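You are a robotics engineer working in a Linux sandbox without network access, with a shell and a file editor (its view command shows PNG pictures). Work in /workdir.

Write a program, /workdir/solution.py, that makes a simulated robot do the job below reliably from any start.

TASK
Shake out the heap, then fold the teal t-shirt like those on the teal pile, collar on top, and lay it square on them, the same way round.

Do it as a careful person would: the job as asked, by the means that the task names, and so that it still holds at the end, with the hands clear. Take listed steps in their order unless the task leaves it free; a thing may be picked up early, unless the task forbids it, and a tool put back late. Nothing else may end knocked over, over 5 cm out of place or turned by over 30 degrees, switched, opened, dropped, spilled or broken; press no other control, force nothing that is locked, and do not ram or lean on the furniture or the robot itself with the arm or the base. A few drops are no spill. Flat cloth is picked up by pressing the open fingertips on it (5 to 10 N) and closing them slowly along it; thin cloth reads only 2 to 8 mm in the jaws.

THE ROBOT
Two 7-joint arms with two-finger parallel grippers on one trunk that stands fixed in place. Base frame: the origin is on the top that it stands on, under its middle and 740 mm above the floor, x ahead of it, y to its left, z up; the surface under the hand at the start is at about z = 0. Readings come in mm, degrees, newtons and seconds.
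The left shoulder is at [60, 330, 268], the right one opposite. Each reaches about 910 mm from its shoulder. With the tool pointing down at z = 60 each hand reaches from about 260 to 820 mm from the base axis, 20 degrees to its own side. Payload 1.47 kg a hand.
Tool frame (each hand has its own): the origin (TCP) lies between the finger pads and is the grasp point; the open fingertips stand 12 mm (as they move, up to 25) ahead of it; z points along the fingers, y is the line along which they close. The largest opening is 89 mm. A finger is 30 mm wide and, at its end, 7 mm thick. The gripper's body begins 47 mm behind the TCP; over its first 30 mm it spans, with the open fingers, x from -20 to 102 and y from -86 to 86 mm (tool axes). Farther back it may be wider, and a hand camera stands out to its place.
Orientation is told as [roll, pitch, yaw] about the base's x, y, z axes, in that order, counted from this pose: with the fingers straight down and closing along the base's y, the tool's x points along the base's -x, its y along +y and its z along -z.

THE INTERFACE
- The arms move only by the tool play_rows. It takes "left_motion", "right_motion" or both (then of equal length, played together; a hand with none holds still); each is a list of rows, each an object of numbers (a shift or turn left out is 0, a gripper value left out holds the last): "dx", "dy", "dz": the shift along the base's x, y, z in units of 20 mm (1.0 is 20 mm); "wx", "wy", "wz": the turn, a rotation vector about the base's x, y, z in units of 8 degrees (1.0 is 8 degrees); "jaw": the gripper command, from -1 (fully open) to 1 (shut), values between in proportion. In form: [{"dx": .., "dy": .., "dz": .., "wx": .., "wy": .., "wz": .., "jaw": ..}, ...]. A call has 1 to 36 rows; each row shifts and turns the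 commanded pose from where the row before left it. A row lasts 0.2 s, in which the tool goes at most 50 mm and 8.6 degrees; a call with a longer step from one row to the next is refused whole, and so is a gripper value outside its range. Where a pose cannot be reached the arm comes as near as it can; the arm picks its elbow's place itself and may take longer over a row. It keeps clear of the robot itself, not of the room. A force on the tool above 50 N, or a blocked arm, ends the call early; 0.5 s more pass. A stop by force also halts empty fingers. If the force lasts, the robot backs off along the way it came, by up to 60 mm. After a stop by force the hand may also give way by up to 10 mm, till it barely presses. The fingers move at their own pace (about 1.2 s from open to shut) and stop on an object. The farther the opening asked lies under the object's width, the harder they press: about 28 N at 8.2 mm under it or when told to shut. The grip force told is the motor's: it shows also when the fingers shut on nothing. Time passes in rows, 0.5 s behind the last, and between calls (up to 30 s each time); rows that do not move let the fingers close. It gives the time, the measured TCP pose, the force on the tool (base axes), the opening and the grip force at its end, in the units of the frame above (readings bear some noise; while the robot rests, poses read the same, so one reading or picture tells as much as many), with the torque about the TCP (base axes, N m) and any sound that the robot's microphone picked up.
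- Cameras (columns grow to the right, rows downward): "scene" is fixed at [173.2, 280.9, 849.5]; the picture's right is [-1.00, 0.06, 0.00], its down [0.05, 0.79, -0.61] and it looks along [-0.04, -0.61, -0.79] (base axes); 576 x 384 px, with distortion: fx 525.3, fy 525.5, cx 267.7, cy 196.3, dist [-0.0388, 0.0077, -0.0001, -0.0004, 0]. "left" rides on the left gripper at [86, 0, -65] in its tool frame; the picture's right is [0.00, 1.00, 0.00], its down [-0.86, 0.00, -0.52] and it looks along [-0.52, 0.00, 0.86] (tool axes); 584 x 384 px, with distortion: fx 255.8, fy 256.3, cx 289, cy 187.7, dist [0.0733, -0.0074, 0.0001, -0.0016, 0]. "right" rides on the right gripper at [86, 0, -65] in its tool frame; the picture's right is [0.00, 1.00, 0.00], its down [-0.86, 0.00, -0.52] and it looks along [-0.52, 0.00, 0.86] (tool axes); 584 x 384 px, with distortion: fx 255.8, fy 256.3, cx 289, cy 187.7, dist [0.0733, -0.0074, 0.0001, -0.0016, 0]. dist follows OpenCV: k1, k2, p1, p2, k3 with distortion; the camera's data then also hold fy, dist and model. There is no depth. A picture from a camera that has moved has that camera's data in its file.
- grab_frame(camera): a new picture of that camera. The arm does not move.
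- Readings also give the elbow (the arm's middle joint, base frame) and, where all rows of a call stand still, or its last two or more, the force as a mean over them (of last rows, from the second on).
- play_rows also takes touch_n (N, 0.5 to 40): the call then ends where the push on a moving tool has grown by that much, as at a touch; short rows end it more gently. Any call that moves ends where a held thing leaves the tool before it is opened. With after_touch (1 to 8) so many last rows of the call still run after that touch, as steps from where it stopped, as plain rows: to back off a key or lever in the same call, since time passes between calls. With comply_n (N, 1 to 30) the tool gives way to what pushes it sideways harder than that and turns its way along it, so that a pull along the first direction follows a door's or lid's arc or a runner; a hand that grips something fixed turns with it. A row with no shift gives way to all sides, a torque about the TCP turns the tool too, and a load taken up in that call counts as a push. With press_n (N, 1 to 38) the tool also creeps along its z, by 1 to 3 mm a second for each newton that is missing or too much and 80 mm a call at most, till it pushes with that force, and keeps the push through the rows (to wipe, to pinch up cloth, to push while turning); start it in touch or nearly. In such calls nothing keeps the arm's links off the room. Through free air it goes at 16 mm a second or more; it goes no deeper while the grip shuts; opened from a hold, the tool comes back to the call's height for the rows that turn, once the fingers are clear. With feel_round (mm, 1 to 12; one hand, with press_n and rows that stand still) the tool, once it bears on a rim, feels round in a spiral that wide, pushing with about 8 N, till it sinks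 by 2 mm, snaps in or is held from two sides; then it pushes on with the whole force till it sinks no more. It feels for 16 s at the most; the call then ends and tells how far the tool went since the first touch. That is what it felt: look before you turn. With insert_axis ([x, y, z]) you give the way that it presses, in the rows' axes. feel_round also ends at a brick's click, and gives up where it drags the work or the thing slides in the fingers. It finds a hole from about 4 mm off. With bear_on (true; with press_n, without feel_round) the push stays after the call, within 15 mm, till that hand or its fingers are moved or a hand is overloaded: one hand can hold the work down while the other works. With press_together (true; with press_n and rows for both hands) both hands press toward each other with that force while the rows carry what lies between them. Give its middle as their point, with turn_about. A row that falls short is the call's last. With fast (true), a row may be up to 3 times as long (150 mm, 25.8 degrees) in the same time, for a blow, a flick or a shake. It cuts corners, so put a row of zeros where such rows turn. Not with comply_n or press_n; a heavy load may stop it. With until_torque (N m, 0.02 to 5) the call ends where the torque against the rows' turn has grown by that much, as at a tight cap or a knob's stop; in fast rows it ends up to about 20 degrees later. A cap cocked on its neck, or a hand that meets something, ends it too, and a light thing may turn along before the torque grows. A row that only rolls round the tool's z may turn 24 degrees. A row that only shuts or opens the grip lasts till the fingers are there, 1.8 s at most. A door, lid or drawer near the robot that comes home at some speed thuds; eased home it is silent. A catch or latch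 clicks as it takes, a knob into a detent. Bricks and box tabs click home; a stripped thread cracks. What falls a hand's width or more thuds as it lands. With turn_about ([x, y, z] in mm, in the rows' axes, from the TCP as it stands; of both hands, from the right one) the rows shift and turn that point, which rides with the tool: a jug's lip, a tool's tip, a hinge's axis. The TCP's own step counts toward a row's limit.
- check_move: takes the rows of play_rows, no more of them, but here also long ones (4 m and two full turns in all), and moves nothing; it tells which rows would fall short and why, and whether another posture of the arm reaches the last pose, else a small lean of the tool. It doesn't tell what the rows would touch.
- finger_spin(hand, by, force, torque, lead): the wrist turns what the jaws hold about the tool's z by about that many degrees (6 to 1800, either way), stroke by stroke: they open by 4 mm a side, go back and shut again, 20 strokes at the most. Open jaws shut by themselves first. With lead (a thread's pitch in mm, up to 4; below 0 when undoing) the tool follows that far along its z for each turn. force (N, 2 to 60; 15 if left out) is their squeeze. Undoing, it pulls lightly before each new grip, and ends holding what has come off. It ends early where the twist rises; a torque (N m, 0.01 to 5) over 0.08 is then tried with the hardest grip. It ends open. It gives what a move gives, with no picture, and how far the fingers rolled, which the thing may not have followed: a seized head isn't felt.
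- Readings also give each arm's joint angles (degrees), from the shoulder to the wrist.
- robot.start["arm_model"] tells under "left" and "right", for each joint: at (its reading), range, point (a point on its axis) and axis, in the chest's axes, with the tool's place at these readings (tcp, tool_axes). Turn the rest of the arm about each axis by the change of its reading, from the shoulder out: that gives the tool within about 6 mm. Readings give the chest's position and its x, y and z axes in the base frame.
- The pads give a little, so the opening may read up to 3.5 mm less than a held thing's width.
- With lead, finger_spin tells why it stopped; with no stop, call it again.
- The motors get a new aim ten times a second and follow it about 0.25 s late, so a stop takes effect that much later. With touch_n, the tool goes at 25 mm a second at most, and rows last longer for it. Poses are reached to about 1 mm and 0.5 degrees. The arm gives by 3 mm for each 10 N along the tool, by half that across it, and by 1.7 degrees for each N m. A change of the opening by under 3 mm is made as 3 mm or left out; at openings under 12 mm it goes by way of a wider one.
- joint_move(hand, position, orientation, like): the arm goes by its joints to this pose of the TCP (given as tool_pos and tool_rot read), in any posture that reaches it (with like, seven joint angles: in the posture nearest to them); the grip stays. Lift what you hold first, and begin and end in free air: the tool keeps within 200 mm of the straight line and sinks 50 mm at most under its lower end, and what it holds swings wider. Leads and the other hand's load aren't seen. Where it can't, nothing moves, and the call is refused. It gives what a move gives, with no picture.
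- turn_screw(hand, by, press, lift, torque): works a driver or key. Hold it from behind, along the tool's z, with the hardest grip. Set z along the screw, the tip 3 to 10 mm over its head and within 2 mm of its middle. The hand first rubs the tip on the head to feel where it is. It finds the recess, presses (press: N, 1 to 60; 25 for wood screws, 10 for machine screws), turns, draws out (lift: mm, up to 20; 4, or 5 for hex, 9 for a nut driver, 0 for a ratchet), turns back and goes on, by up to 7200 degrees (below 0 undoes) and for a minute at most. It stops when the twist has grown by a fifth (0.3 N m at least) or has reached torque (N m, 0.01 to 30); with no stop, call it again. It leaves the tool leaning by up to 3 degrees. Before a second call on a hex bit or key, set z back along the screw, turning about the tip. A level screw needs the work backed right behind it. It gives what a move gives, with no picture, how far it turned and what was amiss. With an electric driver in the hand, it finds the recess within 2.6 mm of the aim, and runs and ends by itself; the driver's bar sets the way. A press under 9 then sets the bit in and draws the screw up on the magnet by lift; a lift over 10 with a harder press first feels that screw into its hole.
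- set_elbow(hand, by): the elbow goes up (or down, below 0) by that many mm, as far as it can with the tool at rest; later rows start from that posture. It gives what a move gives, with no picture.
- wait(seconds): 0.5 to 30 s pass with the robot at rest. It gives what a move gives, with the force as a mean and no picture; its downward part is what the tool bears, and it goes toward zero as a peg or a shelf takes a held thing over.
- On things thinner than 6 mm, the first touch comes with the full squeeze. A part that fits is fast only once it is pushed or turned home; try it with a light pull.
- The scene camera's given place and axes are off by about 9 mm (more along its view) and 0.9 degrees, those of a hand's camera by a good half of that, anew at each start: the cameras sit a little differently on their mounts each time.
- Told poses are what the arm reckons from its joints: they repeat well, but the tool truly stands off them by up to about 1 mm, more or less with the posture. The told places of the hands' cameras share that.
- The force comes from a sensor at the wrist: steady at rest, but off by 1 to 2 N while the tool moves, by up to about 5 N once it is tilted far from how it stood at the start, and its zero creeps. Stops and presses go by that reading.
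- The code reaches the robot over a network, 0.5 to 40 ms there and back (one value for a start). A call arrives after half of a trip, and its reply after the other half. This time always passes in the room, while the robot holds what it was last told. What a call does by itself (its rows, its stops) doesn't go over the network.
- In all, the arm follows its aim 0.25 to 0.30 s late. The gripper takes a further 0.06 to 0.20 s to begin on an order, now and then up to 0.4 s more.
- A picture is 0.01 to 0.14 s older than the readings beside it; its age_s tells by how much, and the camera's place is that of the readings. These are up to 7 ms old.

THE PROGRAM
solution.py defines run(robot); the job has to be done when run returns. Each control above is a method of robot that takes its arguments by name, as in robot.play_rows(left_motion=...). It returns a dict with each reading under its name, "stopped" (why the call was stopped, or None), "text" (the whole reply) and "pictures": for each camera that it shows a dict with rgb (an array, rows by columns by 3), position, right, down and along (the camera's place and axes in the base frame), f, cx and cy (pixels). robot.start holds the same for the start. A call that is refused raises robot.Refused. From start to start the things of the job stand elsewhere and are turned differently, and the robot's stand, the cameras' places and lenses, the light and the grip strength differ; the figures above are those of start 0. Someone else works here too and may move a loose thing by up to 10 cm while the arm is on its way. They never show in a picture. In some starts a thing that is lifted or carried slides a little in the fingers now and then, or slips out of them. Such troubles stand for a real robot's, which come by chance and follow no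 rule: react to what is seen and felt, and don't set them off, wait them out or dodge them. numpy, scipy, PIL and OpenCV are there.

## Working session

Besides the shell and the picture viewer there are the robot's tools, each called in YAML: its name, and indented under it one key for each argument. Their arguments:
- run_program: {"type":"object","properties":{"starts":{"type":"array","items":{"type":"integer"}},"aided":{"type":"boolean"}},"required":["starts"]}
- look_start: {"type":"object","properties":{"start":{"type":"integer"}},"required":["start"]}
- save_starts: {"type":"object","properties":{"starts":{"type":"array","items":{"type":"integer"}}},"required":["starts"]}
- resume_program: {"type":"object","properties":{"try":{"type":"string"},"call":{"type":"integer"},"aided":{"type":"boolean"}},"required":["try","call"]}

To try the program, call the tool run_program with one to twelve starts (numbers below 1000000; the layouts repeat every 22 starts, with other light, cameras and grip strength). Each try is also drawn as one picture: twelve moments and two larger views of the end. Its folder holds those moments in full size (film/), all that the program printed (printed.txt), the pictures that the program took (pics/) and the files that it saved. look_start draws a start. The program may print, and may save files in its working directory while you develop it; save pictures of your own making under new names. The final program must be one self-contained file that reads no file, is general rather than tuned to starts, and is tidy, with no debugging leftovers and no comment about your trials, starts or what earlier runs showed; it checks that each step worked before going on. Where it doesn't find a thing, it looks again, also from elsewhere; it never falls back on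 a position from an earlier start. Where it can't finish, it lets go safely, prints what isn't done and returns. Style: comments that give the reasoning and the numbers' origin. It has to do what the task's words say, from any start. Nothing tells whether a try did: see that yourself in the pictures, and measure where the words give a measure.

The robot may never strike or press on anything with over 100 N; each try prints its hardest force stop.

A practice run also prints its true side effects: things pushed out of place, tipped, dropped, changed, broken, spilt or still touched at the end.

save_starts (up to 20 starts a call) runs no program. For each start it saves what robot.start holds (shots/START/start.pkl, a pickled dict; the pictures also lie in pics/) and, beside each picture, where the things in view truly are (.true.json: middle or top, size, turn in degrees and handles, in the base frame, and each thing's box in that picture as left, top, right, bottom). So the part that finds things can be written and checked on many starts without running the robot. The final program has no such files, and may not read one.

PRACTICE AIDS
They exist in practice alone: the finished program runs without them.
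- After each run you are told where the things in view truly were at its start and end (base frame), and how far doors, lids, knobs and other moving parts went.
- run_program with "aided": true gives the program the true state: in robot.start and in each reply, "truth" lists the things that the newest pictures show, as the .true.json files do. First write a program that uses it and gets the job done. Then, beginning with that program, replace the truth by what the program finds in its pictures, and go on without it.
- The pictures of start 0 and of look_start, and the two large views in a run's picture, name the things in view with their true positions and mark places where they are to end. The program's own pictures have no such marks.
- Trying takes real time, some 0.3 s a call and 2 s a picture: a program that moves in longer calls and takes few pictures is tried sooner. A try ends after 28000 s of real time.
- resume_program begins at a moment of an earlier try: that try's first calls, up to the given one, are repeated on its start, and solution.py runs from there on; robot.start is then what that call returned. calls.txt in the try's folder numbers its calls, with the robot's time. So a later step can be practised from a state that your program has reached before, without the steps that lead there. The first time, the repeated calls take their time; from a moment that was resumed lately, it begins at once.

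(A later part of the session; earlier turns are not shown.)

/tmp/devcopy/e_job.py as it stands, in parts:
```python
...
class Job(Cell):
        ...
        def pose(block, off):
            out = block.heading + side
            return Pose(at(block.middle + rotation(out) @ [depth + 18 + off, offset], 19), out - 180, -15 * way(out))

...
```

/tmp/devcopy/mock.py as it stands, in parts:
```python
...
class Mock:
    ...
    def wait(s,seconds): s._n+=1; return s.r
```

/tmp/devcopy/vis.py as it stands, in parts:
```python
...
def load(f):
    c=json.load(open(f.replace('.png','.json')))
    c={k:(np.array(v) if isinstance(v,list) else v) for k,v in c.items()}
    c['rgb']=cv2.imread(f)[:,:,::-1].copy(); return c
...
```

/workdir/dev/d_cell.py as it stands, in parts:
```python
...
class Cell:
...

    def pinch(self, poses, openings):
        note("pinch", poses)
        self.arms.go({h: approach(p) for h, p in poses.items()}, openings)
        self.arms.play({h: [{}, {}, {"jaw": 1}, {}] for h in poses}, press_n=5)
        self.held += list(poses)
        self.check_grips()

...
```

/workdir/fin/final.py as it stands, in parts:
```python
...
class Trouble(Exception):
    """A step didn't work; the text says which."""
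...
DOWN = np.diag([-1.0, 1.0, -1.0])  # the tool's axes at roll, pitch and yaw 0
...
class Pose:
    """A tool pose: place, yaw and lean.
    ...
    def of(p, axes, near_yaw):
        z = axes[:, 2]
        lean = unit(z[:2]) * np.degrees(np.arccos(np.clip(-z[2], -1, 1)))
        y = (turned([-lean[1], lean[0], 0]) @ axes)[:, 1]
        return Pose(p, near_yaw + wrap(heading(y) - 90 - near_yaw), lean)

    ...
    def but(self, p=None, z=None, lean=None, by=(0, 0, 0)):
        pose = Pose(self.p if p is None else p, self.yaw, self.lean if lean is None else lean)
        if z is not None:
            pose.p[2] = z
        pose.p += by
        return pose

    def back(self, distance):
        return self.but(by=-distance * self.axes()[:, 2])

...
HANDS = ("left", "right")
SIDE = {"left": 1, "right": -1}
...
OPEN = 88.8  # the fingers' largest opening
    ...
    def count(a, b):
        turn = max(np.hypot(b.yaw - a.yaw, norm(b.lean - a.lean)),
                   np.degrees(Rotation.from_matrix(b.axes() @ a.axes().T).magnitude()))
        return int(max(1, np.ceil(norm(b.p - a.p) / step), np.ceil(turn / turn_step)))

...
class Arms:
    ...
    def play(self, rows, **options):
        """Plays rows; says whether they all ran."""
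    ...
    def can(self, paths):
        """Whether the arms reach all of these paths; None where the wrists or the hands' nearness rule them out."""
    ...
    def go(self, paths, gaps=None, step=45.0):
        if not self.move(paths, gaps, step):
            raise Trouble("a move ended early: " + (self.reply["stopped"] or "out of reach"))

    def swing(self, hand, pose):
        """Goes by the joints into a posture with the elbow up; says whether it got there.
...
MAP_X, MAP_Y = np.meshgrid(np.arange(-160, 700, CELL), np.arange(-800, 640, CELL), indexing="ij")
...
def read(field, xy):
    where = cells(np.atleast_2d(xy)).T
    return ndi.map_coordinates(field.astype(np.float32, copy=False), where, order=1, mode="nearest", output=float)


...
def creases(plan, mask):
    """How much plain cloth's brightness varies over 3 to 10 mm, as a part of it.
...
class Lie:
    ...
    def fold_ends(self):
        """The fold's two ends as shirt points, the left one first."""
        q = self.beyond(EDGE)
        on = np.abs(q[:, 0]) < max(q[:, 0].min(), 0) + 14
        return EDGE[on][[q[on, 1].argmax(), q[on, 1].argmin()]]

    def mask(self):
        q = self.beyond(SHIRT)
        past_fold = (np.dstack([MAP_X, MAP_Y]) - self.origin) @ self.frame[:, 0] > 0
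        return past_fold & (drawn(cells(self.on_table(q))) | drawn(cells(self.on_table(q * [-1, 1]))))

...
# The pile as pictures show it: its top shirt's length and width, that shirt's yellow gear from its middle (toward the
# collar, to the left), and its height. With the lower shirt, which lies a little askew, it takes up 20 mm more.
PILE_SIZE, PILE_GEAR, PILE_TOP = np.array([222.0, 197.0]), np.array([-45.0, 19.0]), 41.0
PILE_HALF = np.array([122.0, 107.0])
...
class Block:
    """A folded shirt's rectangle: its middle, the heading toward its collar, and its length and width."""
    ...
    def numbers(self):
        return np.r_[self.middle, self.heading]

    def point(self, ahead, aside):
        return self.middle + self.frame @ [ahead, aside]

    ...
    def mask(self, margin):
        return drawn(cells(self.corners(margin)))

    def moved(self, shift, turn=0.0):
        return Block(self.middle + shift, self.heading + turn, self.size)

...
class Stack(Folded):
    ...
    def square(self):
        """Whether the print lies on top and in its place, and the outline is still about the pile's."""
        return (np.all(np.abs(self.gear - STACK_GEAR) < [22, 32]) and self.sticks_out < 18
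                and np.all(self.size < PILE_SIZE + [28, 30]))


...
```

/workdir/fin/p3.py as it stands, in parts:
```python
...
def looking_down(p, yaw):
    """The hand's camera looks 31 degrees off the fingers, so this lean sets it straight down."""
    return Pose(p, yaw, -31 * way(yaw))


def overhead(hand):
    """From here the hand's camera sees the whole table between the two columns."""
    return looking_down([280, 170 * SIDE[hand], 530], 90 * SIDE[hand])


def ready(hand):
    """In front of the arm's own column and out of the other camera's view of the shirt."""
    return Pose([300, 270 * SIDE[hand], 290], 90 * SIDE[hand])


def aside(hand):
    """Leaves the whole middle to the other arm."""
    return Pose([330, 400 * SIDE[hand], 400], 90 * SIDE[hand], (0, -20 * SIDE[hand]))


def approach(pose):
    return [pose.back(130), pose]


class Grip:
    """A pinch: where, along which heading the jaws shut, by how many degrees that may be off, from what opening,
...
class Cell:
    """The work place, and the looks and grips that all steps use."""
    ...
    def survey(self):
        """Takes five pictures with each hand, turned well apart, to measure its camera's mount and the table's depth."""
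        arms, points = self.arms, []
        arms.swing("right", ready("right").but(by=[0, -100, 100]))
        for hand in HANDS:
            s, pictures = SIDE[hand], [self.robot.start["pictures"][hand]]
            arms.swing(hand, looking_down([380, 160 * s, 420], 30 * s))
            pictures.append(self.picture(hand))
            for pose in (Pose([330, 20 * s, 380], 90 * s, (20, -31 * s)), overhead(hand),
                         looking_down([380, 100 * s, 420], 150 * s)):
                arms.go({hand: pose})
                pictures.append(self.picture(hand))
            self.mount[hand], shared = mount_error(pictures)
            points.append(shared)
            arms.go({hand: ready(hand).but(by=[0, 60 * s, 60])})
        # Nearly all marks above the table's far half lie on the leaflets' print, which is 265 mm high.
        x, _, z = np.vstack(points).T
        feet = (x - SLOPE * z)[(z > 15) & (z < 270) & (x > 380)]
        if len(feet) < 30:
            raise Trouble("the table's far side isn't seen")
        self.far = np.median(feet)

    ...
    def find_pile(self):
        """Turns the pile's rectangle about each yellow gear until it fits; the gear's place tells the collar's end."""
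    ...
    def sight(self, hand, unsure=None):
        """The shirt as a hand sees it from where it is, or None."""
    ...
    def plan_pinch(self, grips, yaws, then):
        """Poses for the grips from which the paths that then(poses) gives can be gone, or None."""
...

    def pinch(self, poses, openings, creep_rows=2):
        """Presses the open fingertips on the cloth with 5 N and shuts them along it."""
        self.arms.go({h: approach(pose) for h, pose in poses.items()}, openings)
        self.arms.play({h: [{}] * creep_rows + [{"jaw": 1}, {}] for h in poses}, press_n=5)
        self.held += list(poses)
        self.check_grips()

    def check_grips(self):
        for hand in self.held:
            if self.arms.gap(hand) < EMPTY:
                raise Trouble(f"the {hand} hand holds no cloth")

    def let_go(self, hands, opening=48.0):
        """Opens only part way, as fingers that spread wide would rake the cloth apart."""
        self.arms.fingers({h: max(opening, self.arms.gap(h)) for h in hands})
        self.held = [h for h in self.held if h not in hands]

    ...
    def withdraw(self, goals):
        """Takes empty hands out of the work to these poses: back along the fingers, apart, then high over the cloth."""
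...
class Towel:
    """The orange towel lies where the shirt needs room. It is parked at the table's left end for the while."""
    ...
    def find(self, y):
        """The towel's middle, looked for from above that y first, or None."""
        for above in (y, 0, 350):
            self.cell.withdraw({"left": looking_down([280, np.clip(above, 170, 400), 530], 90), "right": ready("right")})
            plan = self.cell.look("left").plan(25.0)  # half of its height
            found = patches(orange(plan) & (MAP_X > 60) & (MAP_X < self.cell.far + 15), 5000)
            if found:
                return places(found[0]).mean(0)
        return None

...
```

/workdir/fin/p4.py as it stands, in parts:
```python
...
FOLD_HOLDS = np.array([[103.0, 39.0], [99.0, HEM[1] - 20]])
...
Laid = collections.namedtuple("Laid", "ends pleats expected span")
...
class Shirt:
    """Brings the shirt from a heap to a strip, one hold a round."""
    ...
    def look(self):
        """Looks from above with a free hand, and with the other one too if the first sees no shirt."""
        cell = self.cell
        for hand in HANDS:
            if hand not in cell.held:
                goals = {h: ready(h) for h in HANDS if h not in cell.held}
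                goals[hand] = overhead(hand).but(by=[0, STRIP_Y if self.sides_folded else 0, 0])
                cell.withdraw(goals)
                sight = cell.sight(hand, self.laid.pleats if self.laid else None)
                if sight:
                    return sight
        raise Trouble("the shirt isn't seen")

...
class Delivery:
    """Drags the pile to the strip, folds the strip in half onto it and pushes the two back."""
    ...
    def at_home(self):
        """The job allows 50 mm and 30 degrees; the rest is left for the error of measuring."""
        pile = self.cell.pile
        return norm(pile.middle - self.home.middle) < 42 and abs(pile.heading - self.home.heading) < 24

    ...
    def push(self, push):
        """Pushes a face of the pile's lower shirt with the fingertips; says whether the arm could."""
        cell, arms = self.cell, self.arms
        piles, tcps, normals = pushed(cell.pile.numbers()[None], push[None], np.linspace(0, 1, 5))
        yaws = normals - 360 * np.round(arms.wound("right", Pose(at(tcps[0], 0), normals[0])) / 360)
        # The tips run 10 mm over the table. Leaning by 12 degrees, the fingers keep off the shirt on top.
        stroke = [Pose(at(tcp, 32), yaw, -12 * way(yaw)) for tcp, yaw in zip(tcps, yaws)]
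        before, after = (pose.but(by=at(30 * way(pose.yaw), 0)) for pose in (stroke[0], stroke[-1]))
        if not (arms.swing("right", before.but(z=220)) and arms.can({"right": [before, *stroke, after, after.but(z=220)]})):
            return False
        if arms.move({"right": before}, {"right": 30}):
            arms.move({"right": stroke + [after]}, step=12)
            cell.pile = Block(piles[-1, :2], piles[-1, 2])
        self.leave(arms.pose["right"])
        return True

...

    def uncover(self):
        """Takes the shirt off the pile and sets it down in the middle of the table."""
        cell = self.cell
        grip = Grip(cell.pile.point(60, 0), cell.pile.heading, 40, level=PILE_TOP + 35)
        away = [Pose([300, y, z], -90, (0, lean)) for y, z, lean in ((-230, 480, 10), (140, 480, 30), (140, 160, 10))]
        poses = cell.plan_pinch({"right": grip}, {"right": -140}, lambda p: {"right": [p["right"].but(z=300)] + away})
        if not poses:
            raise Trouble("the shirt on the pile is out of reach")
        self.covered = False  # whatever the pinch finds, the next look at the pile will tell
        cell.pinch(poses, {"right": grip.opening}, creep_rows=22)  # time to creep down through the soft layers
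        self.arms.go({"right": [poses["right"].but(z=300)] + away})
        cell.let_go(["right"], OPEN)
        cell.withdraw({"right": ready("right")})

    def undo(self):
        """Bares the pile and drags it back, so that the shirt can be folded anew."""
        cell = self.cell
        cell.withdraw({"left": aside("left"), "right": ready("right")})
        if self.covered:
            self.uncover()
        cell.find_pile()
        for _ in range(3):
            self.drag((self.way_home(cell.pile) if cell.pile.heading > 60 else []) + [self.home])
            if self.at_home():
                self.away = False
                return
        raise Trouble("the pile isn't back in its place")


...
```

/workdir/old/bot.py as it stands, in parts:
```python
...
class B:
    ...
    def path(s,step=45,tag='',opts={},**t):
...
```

```bash
cd /workdir; cat dev/dbg.py; cat solution.py; cat dev/sum.py; cat dev/top.py; cat dev/story.py; cat dev/strips.py; cat dev/big.py
```

```text
import time, pickle, os, sys, numpy as np
import a_base
from c_shape import Block
np.set_printoptions(suppress=True,precision=1,linewidth=170,legacy='1.25')
T0=time.time(); N=[0]; TRUTH=[None]; LOG=[None]; JOB=[None]
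def note(tag,*a):
    if LOG[0] is None: LOG[0]=open('log.txt','w',buffering=1)
    f=LOG[0]
    if tag in('play','swing'):
        l=a[0].reply
        print(f"[{time.time()-T0:.0f}|{l['clock']}|c{a[0].robot._n-1}] {tag}",*a[1:],file=f)
        for h in('left','right'): print('    ',h[0],a[0].measured(h),'F',l[h+'_contact_force'],'gap',l[h+'_finger_gap'],l[h+'_grip_force'],[round(x) for x in l[h+'_joint angles']],file=f)
        ex=[x for x in l['text'].split('\n') if not x.startswith(('left_','right_','chest','clock','left joints','right joints','stops so far'))]
        if ex and ex[0] and not 'changed by as much' in ex[0]: print('  !! ',ex,file=f)
    elif tag=='job': JOB[0]=a[0]
    elif tag=='scene':
        r=a[0].grab_frame(camera='scene'); note('look',r['pictures']['scene'],r.get('truth'),np.zeros(6))
    elif tag=='look':
        N[0]+=1; TRUTH[0]=a[1]
        pickle.dump((a[0],a[1],a[2]),open(f'v{N[0]:03d}.pkl','wb'))
        t=[t for t in a[1] or [] if t['name']=='teal t-shirt']
        j=JOB[0]
        print('look',N[0],f'c{j.robot._n-1}' if j else '',*( [np.array(t[0]['own_corners']).astype(int).tolist(),'neck',t[0]['neck'],t[0]['lies_open']] if t else []),file=f)
        if j: pickle.dump({k:v for k,v in j.__dict__.items() if k not in('robot','arms','matcher')}|{'pose':j.arms.pose},open(f's{N[0]:03d}.pkl','wb'))
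    elif tag=='lie':
        s,l=a
        if s is None: return
        pickle.dump((np.packbits(s.mask),np.packbits(s.known),s.printed,None if l is None else (l.numbers,l.match)),open(f'l{N[0]:03d}.pkl','wb'))
        print('# lie','area',int(s.mask.sum()*4/1000),'print',s.printed,*([l.numbers,round(l.match,3),l.crease().astype(int).tolist()] if l else []),file=f)
    else: print('#',tag,*[round(float(x),2) if isinstance(x,float) else x for x in a],file=f)
def start_no(): return int(os.getcwd().split('start')[-1].split('_')[0])
a_base.HOOK[0]=note
def restore(robot,run,look):
    """The job as it stood at that look of that run."""
    import e_job
    st=pickle.load(open(f'/workdir/shots/{int(run.split("start")[1])%22}/start.pkl','rb'))
    robot.start={**st,**robot.wait(seconds=0.5)}
    job=e_job.Job(robot); d=pickle.load(open(f'/workdir/runs/{run}/s{look:03d}.pkl','rb'))
    job.arms.pose=d.pop('pose'); job.__dict__.update(d); job.pile_home=d.get('pile_home') or job.pile; job.pile=Block(job.pile.middle,job.pile.heading,job.pile.size); note('job',job); N[0]=look-1
    return job
import sys; sys.path.insert(0,'/workdir/dev')
import dbg, e_job
from e_job import *
def run(robot):
    job=dbg.restore(robot,'046_start31',14)
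    e_job.ROUNDS=4
    Job.push_home=lambda self: None
    try: job.work()
    except Trouble as why: print(why)
import sys,glob,re
for d in sorted(glob.glob(f'/workdir/runs/{sys.argv[1]}_start*'),key=lambda d:int(d.split('start')[1])):
    try: L=open(d+'/log.txt').read()
    except: continue
    ev=[]
    for seg in re.split(r'\nlook ',L)[1:]:
        n=seg.split()[0]; m=re.search(r'# lie area (\d+) print \S+(?: \[[^\]]*\] (\S+))?',seg)
        a=re.findall(r'# hold (\w+)',seg)+['trail']*seg.count('# trail')+['T('+t[:28]+')' for t in re.findall(r'# trouble (.*)',seg)]
        if m: ev.append(f"{n}:{'+'.join(a) or ('c' if '# pinch' in seg else 'S')}")
        elif a: ev.append('+'.join(a))
        if '# push' in seg: ev.append('p')
    t=re.findall(r'\n\[(\d+)\|([\d.]+)',L)[-1]
    print(d.split('start')[1],t,' '.join(ev))
    for l in re.findall(r'# (block.*|home.*)',L)+re.findall(r'# (stack.*)\nlook \d+[^\n]*\n# (?:push|trouble)',L): print('      ',l[:150])
    print('      ',open(d+'/printed.txt').read().strip()[-200:]) if open(d+'/printed.txt').read().strip() else None
"""top.py run:start:v ... : close view of the packet on the pile with the pile's true box (215x244) and visible box"""
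import sys,glob,pickle,cv2,numpy as np
sys.path.insert(0,'/workdir/dev')
import vis
from c_shape import *
args=sys.argv[1:]; cols=4
if '-c' in args: i=args.index('-c'); cols=int(args[i+1]); del args[i:i+2]
ims=[];lab=[];s=0.8
for a in args:
    r,sts,vs=a.split(':')
    for st in sts.split(','):
      for v in vs.split(','):
        fs=sorted(glob.glob(f'/workdir/runs/{r}_start{st}/v*.pkl')); v=int(v)
        f=fs[v] if v<0 else f'/workdir/runs/{r}_start{st}/v{v:03d}.pkl'
        c,t,m=pickle.load(open(f,'rb')); V=View(c,m); c=dict(c,position=V.at,right=V.axes[0],down=V.axes[1],along=V.axes[2])
        sh=[q for q in t or [] if q['name']=='teal t-shirt']; pl=sorted([q for q in t or [] if q['name'].startswith('folded')],key=lambda q:-q['centre'][2])
        mid=sh[0]['centre'] if sh else [300,-200,55]
        X=(mid[0]-175,mid[0]+175); Y=(mid[1]-175,mid[1]+175)
        im=vis.ortho(c,mid[2],X,Y,s,False); im=np.clip(255*(im/max(60,np.percentile(im,85)*.9))**.9,0,255).astype(np.uint8)
        P=lambda p:(int((Y[1]-p[1])/s),int((X[1]-p[0])/s))
        if pl and pl[0]['centre'][2]>20:
            for size,col in(([222,197],(0,255,255)),([244,215],(0,128,255))):
                cv2.polylines(im,[np.array([P(p) for p in Block(pl[0]['centre'][:2],pl[0]['yaw']+90,size).corners()])],True,col,1)
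        for q in sh:
            cv2.polylines(im,[np.array([P(p) for p in q['corners']])],True,(255,255,255),1)
            for k,p in enumerate(q['own_corners']+[q['neck']]): cv2.circle(im,P(p),4,[(0,0,255),(0,0,255),(255,0,255),(255,0,255),(0,255,255)][k],1)
        ims.append(im[:436,:436]); lab.append(f'{r}:{st}:{f[-7:-4]} top {sh[0]["top_z"] if sh else ""}')
vis.sheet(ims,cols,'/workdir/pics/a.png',labels=lab)
"""story.py run starts  -> one row of overhead views per start, with the fitted lie drawn"""
import sys,glob,pickle,cv2,numpy as np,re,os
sys.path.insert(0,'/workdir/dev')
import vis
from c_shape import *
args=sys.argv[1:]
def opt(k,d):
    if k in args:
        i=args.index(k); v=args[i+1]; del args[i:i+2]; return v
    return d
s=float(opt('-s',2)); cols=int(opt('-c',5)); first=int(opt('-f',11)); last=int(opt('-l',999)); X=(-20,560); Y=(-350,370)
ims=[];lab=[]
for st in args[1].split(','):
    d=f'/workdir/runs/{args[0]}_start{st}'
    log=open(d+'/log.txt').read()
    for f in sorted(glob.glob(d+'/l0*.pkl')):
        n=int(f[-7:-4])
        if not first<=n<=last: continue
        c,t,m=pickle.load(open(f'{d}/v{n:03d}.pkl','rb')); V=View(c,m); c=dict(c,position=V.at,right=V.axes[0],down=V.axes[1],along=V.axes[2])
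        im=vis.ortho(c,5,X,Y,s,False); im=np.clip(255*(im/max(60,np.percentile(im,85)*1.1))**.7,0,255).astype(np.uint8)
        P=lambda p:(int((Y[1]-p[1])/s),int((X[1]-p[0])/s))
        _,_,pr,l=pickle.load(open(f,'rb'))
        if l:
            lie=Lie(*l[0])
            for p in lie.place(EDGE)[::2]: cv2.circle(im,P(p),0,(255,255,255) if l[1]>.8 else (0,0,0),-1)
        for q in t or []:
            if q['name']=='teal t-shirt':
                for k,p in enumerate(q['own_corners']+[q['neck']]): cv2.circle(im,P(p),4,[(0,0,255),(0,0,255),(255,0,255),(255,0,255),(0,255,255)][k],1)
        seg=re.split(r'\nlook %d '%n,log)[1].split('\nlook ')[0]
        for mm in re.finditer(r'# pinch (.*)',seg):
            for h,v in re.findall(r"'(left|right)': <\[([^\]]*)\]",mm.group(1)):
                cv2.drawMarker(im,P([float(x) for x in v.split()]),(0,255,0) if h=='left' else (255,128,0),cv2.MARKER_TILTED_CROSS,10,2)
        act=' '.join(re.findall(r'# hold (\w+)',seg)+['T']*seg.count('# trouble'))
        ims.append(im); lab.append(f'{st}:{n} '+(f'{l[1]:.2f} ' if l else '')+act)
    while len(ims)%cols: ims.append(np.zeros_like(ims[0])); lab.append('')
vis.sheet(ims,cols,'/workdir/pics/a.png',labels=lab)
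import sys,glob,re,pickle,cv2,numpy as np,vis
from e_job import *
ims=[];lab=[]
for run in sys.argv[1].split(','):
  for d in sorted(glob.glob(f'/workdir/runs/{run}_start*'),key=lambda d:int(d.split('start')[1])):
    for seg in re.split(r'\nlook ',open(d+'/log.txt').read())[1:]:
        m=re.search(r'# block <\[ *([-\d.]+) +([-\d.]+)\] (\S+) \[(.*?)\]> fill (\S+) out (\S+) gear \[(.*?)\]',seg)
        if not m: continue
        n=int(seg.split()[0]); x,y=float(m.group(1)),float(m.group(2))
        c,t,mt=pickle.load(open(f'{d}/v{n:03d}.pkl','rb')); V=View(c,mt); c=dict(c,position=V.at,right=V.axes[0],down=V.axes[1],along=V.axes[2])
        im=vis.ortho(c,8,(x-135,x+135),(y-265,y+265),1.25,False)[:216,:424]; im=np.clip(255*(im/max(60,np.percentile(im,40)*1.6))**1.2,0,255).astype(np.uint8)
        ims.append(im); lab.append(f"{d.split('/')[-1].replace('_start',':')}:{n} {m.group(4)} f{m.group(5)} g{m.group(7)}")
while len(ims)%4: ims.append(np.zeros_like(ims[0])); lab.append('')
vis.sheet(ims,4,'/workdir/pics/a.png',labels=lab)
import sys,pickle,cv2,numpy as np,vis
from e_job import *
args=sys.argv[1:]; cols=4; s=1.5
if '-c' in args: i=args.index('-c'); cols=int(args[i+1]); del args[i:i+2]
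ims=[];lab=[]
for a in args:
    r,st,vs=a.split(':')
    for v in vs.split(','):
        c,t,m=pickle.load(open(f'/workdir/runs/{r}_start{st}/v{int(v):03d}.pkl','rb')); V=View(c,m); c=dict(c,position=V.at,right=V.axes[0],down=V.axes[1],along=V.axes[2])
        X=(20,560);Y=(-310,350)
        im=vis.ortho(c,8,X,Y,s,False)[:360,:440]; im=np.clip(255*(im/max(60,np.percentile(im,20)*1.9))**1.2,0,255).astype(np.uint8)
        P=lambda p:(int((Y[1]-p[1])/s),int((X[1]-p[0])/s))
        for q in [q for q in t or [] if q['name']=='teal t-shirt']:
            for k,p in enumerate(q['own_corners']+[q['neck']]): cv2.circle(im,P(p),4,[(0,0,255),(0,0,255),(255,0,255),(255,0,255),(0,255,255)][k],1)
        ims.append(im); lab.append(f'{r}:{st}:{v}')
while len(ims)%cols: ims.append(np.zeros_like(ims[0])); lab.append('')
vis.sheet(ims,cols,'/workdir/pics/a.png',labels=lab)
```

```bash
cd /workdir/fin; python - <<'EOF'
import re
def sub(f,a,b):
    s=open(f).read(); assert s.count(a)==1,(f,a,s.count(a)); open(f,'w').write(s.replace(a,b))

sub('p2.py','''# collar, to the left), and its height. With the lower shirt, which lies a little askew, it takes up 20 mm more.
''','''# collar, to the left), and its height. Down at the table, where it is pushed, it takes up about 20 mm more.
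''')
sub('p3.py','''    def pinch(self, poses, openings, creep_rows=2):''','''    def pinch(self, poses, openings):''')
sub('p3.py','''{h: [{}] * creep_rows + [{"jaw": 1}, {}] for h in poses}''','''{h: [{}, {}, {"jaw": 1}, {}] for h in poses}''')
sub('p3.py','''            self.cell.withdraw({"left": looking_down([280, np.clip(above, 170, 400), 530], 90), "right": ready("right")})
''','''            lookout = overhead("left").but(by=[0, np.clip(above - 170, 0, 230), 0])
            self.cell.withdraw({"left": lookout, "right": ready("right")})
''')
sub('p3.py','''        """Takes five pictures with each hand, turned well apart, to measure its camera's mount and the table's depth."""''',
'''        """Measures the hand cameras' mounts and the table's depth from five pictures each, turned well apart."""''')
sub('p4.py','''        if not (arms.swing("right", before.but(z=220)) and arms.can({"right": [before, *stroke, after, after.but(z=220)]})):
            return False
''','''        whole_way = [before, *stroke, after, after.but(z=220)]
        if not (arms.swing("right", before.but(z=220)) and arms.can({"right": whole_way})):
            return False
''')
sub('p4.py','''        cell = self.cell
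        cell.withdraw({"left": aside("left")})
        cell.find_pile()
        if not self.at_home():  # someone has moved it, and that is now its place
            self.home = cell.pile
''','''        cell, last_seen = self.cell, self.cell.pile
        cell.withdraw({"left": aside("left")})
        cell.find_pile()
        if np.any(np.abs(cell.pile.numbers() - last_seen.numbers()) > [12, 12, 8]):  # two looks agree better
            self.home = cell.pile  # someone has moved it, and that is now its place
''')
s=open('p4.py').read()
i=s.index('    def uncover(self):'); j=s.index('    def undo(self):')
s=s[:i]+'''    def uncover(self):
        """Takes the shirt off the pile and sets it down in the middle of the table."""
        cell, arms = self.cell, self.arms
        grip = Grip(cell.pile.point(60, 0), cell.pile.heading, 40, level=PILE_TOP + 35)
        away = [Pose([300, y, z], -90, (0, lean)) for y, z, lean in ((-230, 480, 10), (140, 480, 30), (140, 160, 10))]
        poses = cell.plan_pinch({"right": grip}, {"right": -140}, lambda p: {"right": [p["right"].but(z=300)] + away})
        if not poses:
            raise Trouble("the shirt on the pile is out of reach")
        # The hand first feels whether the shirt got there, lest it pinch the pile's own. With 5 N on the open
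        # fingertips the TCP stands 9 mm over the bare pile's top, and the folded shirt adds 12 mm to that.
        arms.go({"right": approach(poses["right"])}, {"right": OPEN})
        arms.play({"right": [{}] * 24}, press_n=5)
        if arms.pose["right"].p[2] > PILE_TOP + 14:
            cell.pinch({"right": arms.pose["right"].back(15)}, {"right": grip.opening})
            arms.go({"right": [poses["right"].but(z=300)] + away})
            cell.check_grips()
            cell.let_go(["right"], OPEN)
        self.covered = False
        cell.withdraw({"right": ready("right")})

'''+s[j:]
open('p4.py','w').write(s)
EOF
cat p1.py p2.py p3.py p4.py > final.py; awk 'length>120{print FILENAME": "FNR": "length}' final.py
cat > /workdir/dev/lint.py <<'EOF'
import ast,sys,builtins,symtable,re
src=open(sys.argv[1]).read(); tree=ast.parse(src)
top=symtable.symtable(src,'f','exec'); G={s.get_name() for s in top.get_symbols() if s.is_assigned() or s.is_imported() or s.is_namespace()}
used=set()
def walk(t):
    for s in t.get_symbols():
        n=s.get_name()
        if s.is_referenced() and (s.is_global() or t is top):
            used.add(n)
            if n not in G and not hasattr(builtins,n): print('undefined',n,t.get_name())
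        if t.get_type()=='function' and s.is_local() and not s.is_referenced() and n!='_' and n!='self':
            def sub(u): return any((n in [x.get_name() for x in c.get_symbols() if x.is_free()]) or sub(c) for c in u.get_children())
            if not sub(t): print('unused local',n,t.get_name())
        if t.get_type()=='function' and s.is_local() and n in G: print('shadows',n,t.get_name())
    for c in t.get_children(): walk(c)
walk(top); print('unused globals',G-used)
attrs_set={n.attr for n in ast.walk(tree) if isinstance(n,ast.Attribute) and isinstance(n.ctx,ast.Store)}
meths={f.name for c in ast.walk(tree) if isinstance(c,ast.ClassDef) for f in c.body if isinstance(f,ast.FunctionDef)}
loaded={n.attr for n in ast.walk(tree) if isinstance(n,ast.Attribute) and isinstance(n.ctx,ast.Load)}
print('never read',(attrs_set|meths)-loaded)
own={n.attr for n in ast.walk(tree) if isinstance(n,ast.Attribute) and isinstance(n.ctx,ast.Load) and re.search(r'^(self|cell|arms|shirt|delivery|towel|sight|lie|strip|stack|pile|pose|grip|laid)\b',ast.unparse(n.value))}
print('foreign',own-attrs_set-meths)
EOF
python /workdir/dev/lint.py final.py
```

```text
unused local count in_steps
unused local counts in_steps
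unused local chest __init__
unused local .0 genexpr
unused local .0 genexpr
unused local .0 genexpr
unused local .0 genexpr
unused local .0 genexpr
unused local least patches
unused local .0 genexpr
unused local .0 genexpr
unused local cloth corners
unused local mask corners
unused local .0 genexpr
unused local .0 genexpr
unused local .0 genexpr
unused local .0 genexpr
unused local m genexpr
shadows aside point
unused local to_foot cramped
unused local .0 genexpr
unused local field find_pile
unused local finger roomy
unused local yaws plan_pinch
unused local .0 genexpr
unused local opening let_go
unused local .0 genexpr
unused local apart hang
unused local marks lay
unused local .0 genexpr
unused local .0 genexpr
unused local sight take_hem
unused local lie take_hem
unused local .0 genexpr
unused local .0 genexpr
unused local .0 genexpr
unused local .0 genexpr
unused local .0 genexpr
unused local .0 genexpr
unused local .0 genexpr
unused local .0 genexpr
unused globals {'run'}
never read set()
foreign {'expected', 'T', 'pleats', 'values', 'max', 'check_move', 'start', 'play_rows', 'tolist', 'DEEP', 'WIDE', 'Refused', 'grab_frame', 'ends', 'update', 'joint_move', 'astype', 'prod', 'STEP'}
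```

```bash
cd /workdir/fin; python - <<'EOF'
s=open('p2.py').read()
s=s.replace('''    def point(self, ahead, aside):
        return self.middle + self.frame @ [ahead, aside]''','''    def point(self, ahead, left):
        return self.middle + self.frame @ [ahead, left]''')
open('p2.py','w').write(s)
EOF
cat > hook.py <<'EOF'


# ======== development log (not part of the final file) ========
import pickle as _pk, time as _time, sys as _sys
np.set_printoptions(suppress=True, precision=1, linewidth=170, legacy='1.25')
_T0 = _time.time(); _N = [0]; _LOG = []; _OBJ = {}; _CALLS = [0]
def _log(*a):
    if not _LOG: _LOG.append(open('log.txt', 'w', buffering=1))
    print(*[round(float(x), 3) if isinstance(x, (float, np.floating)) else x for x in a], file=_LOG[0])
Pose.__repr__ = lambda s: f"<{np.round(s.p)} {s.yaw:.0f} {np.round(s.lean)}>"
Block.__repr__ = lambda s: f"<{np.round(s.middle)} {s.heading:.1f} {np.round(s.size)}>"
class _Spy:
    def __init__(s, robot):
        s._r = robot; s.start = robot.start; s.Refused = robot.Refused
    def __getattr__(s, name):
        f = getattr(s._r, name)
        def call(**k):
            _CALLS[0] += 1
            try: l = f(**k)
            except s.Refused as why:
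                _log('# refused', name, str(why)[:200]); raise
            if name in ('play_rows', 'joint_move'):
                n = len(k.get('left_motion') or k.get('right_motion') or [])
                _log(f"[{_time.time()-_T0:.0f}|{l['clock']}|c{_CALLS[0]}]", 'play' if n else 'swing', n, {a: b for a, b in k.items() if 'motion' not in a and n})
                for h in HANDS:
                    ax = Rotation.from_euler("xyz", l[h + "_tool_rot"], degrees=True).as_matrix() @ DOWN
                    _log('    ', h[0], Pose.of(l[h + '_tool_pos'], ax, 90 * SIDE[h]), 'F', l[h + '_contact_force'], 'gap', l[h + '_finger_gap'], l[h + '_grip_force'], [round(x) for x in l[h + '_joint angles']])
                ex = [x for x in l['text'].split('\n') if not x.startswith(('left_', 'right_', 'chest', 'clock', 'left joints', 'right joints', 'stops so far'))]
                if ex and ex[0] and 'changed by as much' not in ex[0]: _log('  !! ', ex)
            if name == 'grab_frame':
                _N[0] += 1; cam = k['camera']; cell = _OBJ.get('cell')
                _pk.dump((l['pictures'][cam], l.get('truth'), cell.mount.get(cam, np.zeros(6)) if cell else np.zeros(6)), open(f'v{_N[0]:03d}.pkl', 'wb'))
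                t = [t for t in l.get('truth') or [] if t['name'] == 'teal t-shirt']
                _log('look', _N[0], f'c{_CALLS[0]}', *([np.array(t[0]['own_corners']).astype(int).tolist(), 'neck', t[0]['neck'], t[0]['lies_open']] if t else []))
                _pk.dump(_state(), open(f's{_N[0]:03d}.pkl', 'wb'))
            return l
        return call
def _plain(v):
    if isinstance(v, Pose): return ('Pose', v.p, v.yaw, v.lean)
    if isinstance(v, Block): return ('Block', v.middle, v.heading, v.size)
    if isinstance(v, Laid): return ('Laid', v.ends, None if v.pleats is None else MAP_X[v.pleats].max() + 1, v.expected, v.span)
    if isinstance(v, dict): return {k: _plain(x) for k, x in v.items()}
    return v
def _back(v):
    if isinstance(v, tuple) and v and isinstance(v[0], str):
        if v[0] == 'Laid': return Laid(v[1], None if v[2] is None else MAP_X < v[2], v[3], v[4])
        return {'Pose': Pose, 'Block': Block}[v[0]](*v[1:])
    if isinstance(v, dict): return {k: _back(x) for k, x in v.items()}
    return v
def _state():
    d = {n: {k: _plain(v) for k, v in o.__dict__.items() if k not in ('robot', 'arms', 'cell', 'matcher')} for n, o in _OBJ.items()}
    if 'cell' in _OBJ: d['pose'] = _plain(_OBJ['cell'].arms.pose)
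    return d
def _after(cls, name, f):
    old = getattr(cls, name)
    def new(*a, **k):
        r = old(*a, **k); f(r, *a, **k); return r
    setattr(cls, name, new)
def _before(cls, name, f):
    old = getattr(cls, name)
    def new(*a, **k):
        f(*a, **k); return old(*a, **k)
    setattr(cls, name, new)
for _c in (Cell, Shirt, Towel, Delivery):
    _after(_c, '__init__', lambda r, s, *a: _OBJ.__setitem__(type(s).__name__.lower(), s))
def _lie(s, l):
    _pk.dump((np.packbits(s.mask), np.packbits(s.known), s.printed, None if not l else (l.numbers, l.match)), open(f'l{_N[0]:03d}.pkl', 'wb'))
_after(Cell, 'sight', lambda r, *a: r and (_lie(r, None), _log('# lie area', int(r.area / 1000), 'print', r.printed)))
_after(Shirt, 'find_lie', lambda r, s, sight: (_lie(sight, r), _log('# fit', *([r.numbers, r.match, r.fold_ends().astype(int).tolist()] if r else [None]))))
_after(Lie, 'spot', lambda r, s, sight, uv: _log('# spot', uv, r and (r.xy, r.sure)))
_before(Cell, 'pinch', lambda s, poses, o: _log('# pinch', poses))
_after(Cell, 'survey', lambda r, s: _log('# far', s.far, s.mount))
_after(Cell, 'find_pile', lambda r, s: _log('# pile', s.pile))
_after(Towel, 'find', lambda r, s, y: _log('# towel', r, s.home))
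_after(Shirt, 'lay', lambda r, s, *a: _log('# lay', s.laid.span, s.laid.expected, 'face_up', s.face_up, 'flips', s.flips, 'guesses', s.guesses))
for _n, _t in (('take_hem', 'hem'), ('take_shoulder', 'shoulder'), ('take_round', 'round'), ('take_strip', 'strip')):
    _after(Shirt, _n, lambda r, *a, _t=_t: r and _log('# hold', _t))
_before(Shirt, 'fold_sides', lambda *a: _log('# hold fold'))
_before(Shirt, 'lay_by_side', lambda s, p: _log('# hold', 'flip' if p is FOLD_HOLDS else 'side'))
_before(Shirt, 'shake_out', lambda *a: _log('# trail'))
_before(Delivery, 'fold_onto_pile', lambda *a: _log('# hold half'))
_before(Delivery, 'uncover', lambda *a: _log('# hold uncover'))
_before(Delivery, 'push', lambda s, p: _log('# push', s.cell.pile, p))
_after(Delivery, 'push_home', lambda r, s: _log('# home', s.cell.pile, s.home))
_after(Strip, '__init__', lambda r, s, sight: _log('# block', s, f'fill {s.filled:.3f} out {s.sticks_out:.0f} gear {s.gear} body {creases(sight.plan, sight.mask & s.moved(s.frame @ [125, 0]).mask(40)):.3f} curl {s.curl:.2f} fault {s.fault:.2f}'))
_after(Stack, '__init__', lambda r, s, *a: _log('# stack', s, f'fill {s.filled:.2f} out {s.sticks_out:.0f} gear {s.gear} over {s.overhang:.0f} creases {s.creases:.3f} square {s.square()}'))
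Trouble.__init__ = lambda s, why: (Exception.__init__(s, why), _log('# trouble', why))[0]
_run = run
def run(robot):
    _run(_Spy(robot))
def _restore(robot, folder, look):
    d = _pk.load(open(f'/workdir/runs/{folder}/s{look:03d}.pkl', 'rb'))
    st = _pk.load(open(f'/workdir/shots/{int(folder.split("start")[1]) % 22}/start.pkl', 'rb'))
    robot.start = {**st, **robot.wait(seconds=0.5)}
    cell = Cell(_Spy(robot)); cell.__dict__.update(_back(d['cell'])); cell.arms.pose = _back(d['pose'])
    objs = Towel(cell), Shirt(cell), Delivery(cell)
    for o in objs: o.__dict__.update(_back(d.get(type(o).__name__.lower(), {})))
    _N[0] = look - 1
    return (cell, *objs)
EOF
cat > make.sh <<'EOF'
cd /workdir/fin; cat p1.py p2.py p3.py p4.py > final.py; cat final.py hook.py > hooked.py; awk 'length>120{print FILENAME": "FNR": "length}' final.py
EOF
sh make.sh
cat > /workdir/dev/t_mock3.py <<'EOF'
import sys,os,glob,traceback
d='/tmp/m_start'+sys.argv[1]; os.makedirs(d,exist_ok=True); os.chdir(d); sys.path.insert(0,'/workdir/dev'); sys.path.insert(0,'/workdir/fin')
import mock,hooked
hooked.ROUNDS=int(os.environ.get('ROUNDS',25))
r='/workdir/runs/'
pics=sorted(glob.glob(r+sys.argv[2]+'/v0*.pkl')) if len(sys.argv)==3 else [r+a+'.pkl' for a in sys.argv[2:]]
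R=mock.Mock(int(sys.argv[1])%22,pics); hooked.run(R); print(R.r['clock'])
EOF
cd /workdir; for s in 31 62 27 41; do (timeout 500 python dev/t_mock3.py $s 046_start$s > /tmp/mock$s.txt 2>&1 &) ; done; sleep 100; tail -n 12 /tmp/mock*.txt
```

```text
==> /tmp/mock27.txt <==
Trying again, since the pile isn't seen.
Trying again, since the pile isn't seen.
Trying again, since the pile isn't seen.
Trying again, since the pile isn't seen.
Trying again, since the pile isn't seen.
Trying again, since the pile isn't seen.
Trying again, since the pile isn't seen.
Trying again, since the pile isn't seen.
Trying again, since the pile isn't seen.
Not done: the shirt didn't come to lie folded on the pile.
Not done: the pile isn't seen.
345.9

==> /tmp/mock31.txt <==
Trying again, since the shirt isn't seen.
Trying again, since the shirt isn't seen.
Trying again, since no corner of the shirt is in reach.
Trying again, since the shirt isn't seen.
Not done: the shirt didn't come to lie folded on the pile.
Not done: the towel isn't seen.
599.3

==> /tmp/mock41.txt <==
Trying again, since the shirt isn't seen.
Trying again, since the shirt isn't seen.
Trying again, since the shirt isn't seen.
Trying again, since the shirt isn't seen.
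Trying again, since the shirt isn't seen.
Trying again, since the shirt isn't seen.
Trying again, since the shirt isn't seen.
Trying again, since the shirt isn't seen.
Trying again, since the shirt isn't seen.
Not done: the shirt didn't come to lie folded on the pile.
521.5

==> /tmp/mock62.txt <==
Trying again, since the shirt isn't seen.
Trying again, since the shirt isn't seen.
Trying again, since the shirt isn't seen.
Trying again, since the shirt isn't seen.
Trying again, since the shirt isn't seen.
Trying again, since the shirt isn't seen.
Trying again, since the shirt isn't seen.
Trying again, since the shirt isn't seen.
Trying again, since the shirt isn't seen.
Trying again, since the shirt isn't seen.
Not done: the shirt didn't come to lie folded on the pile.
504.8
```

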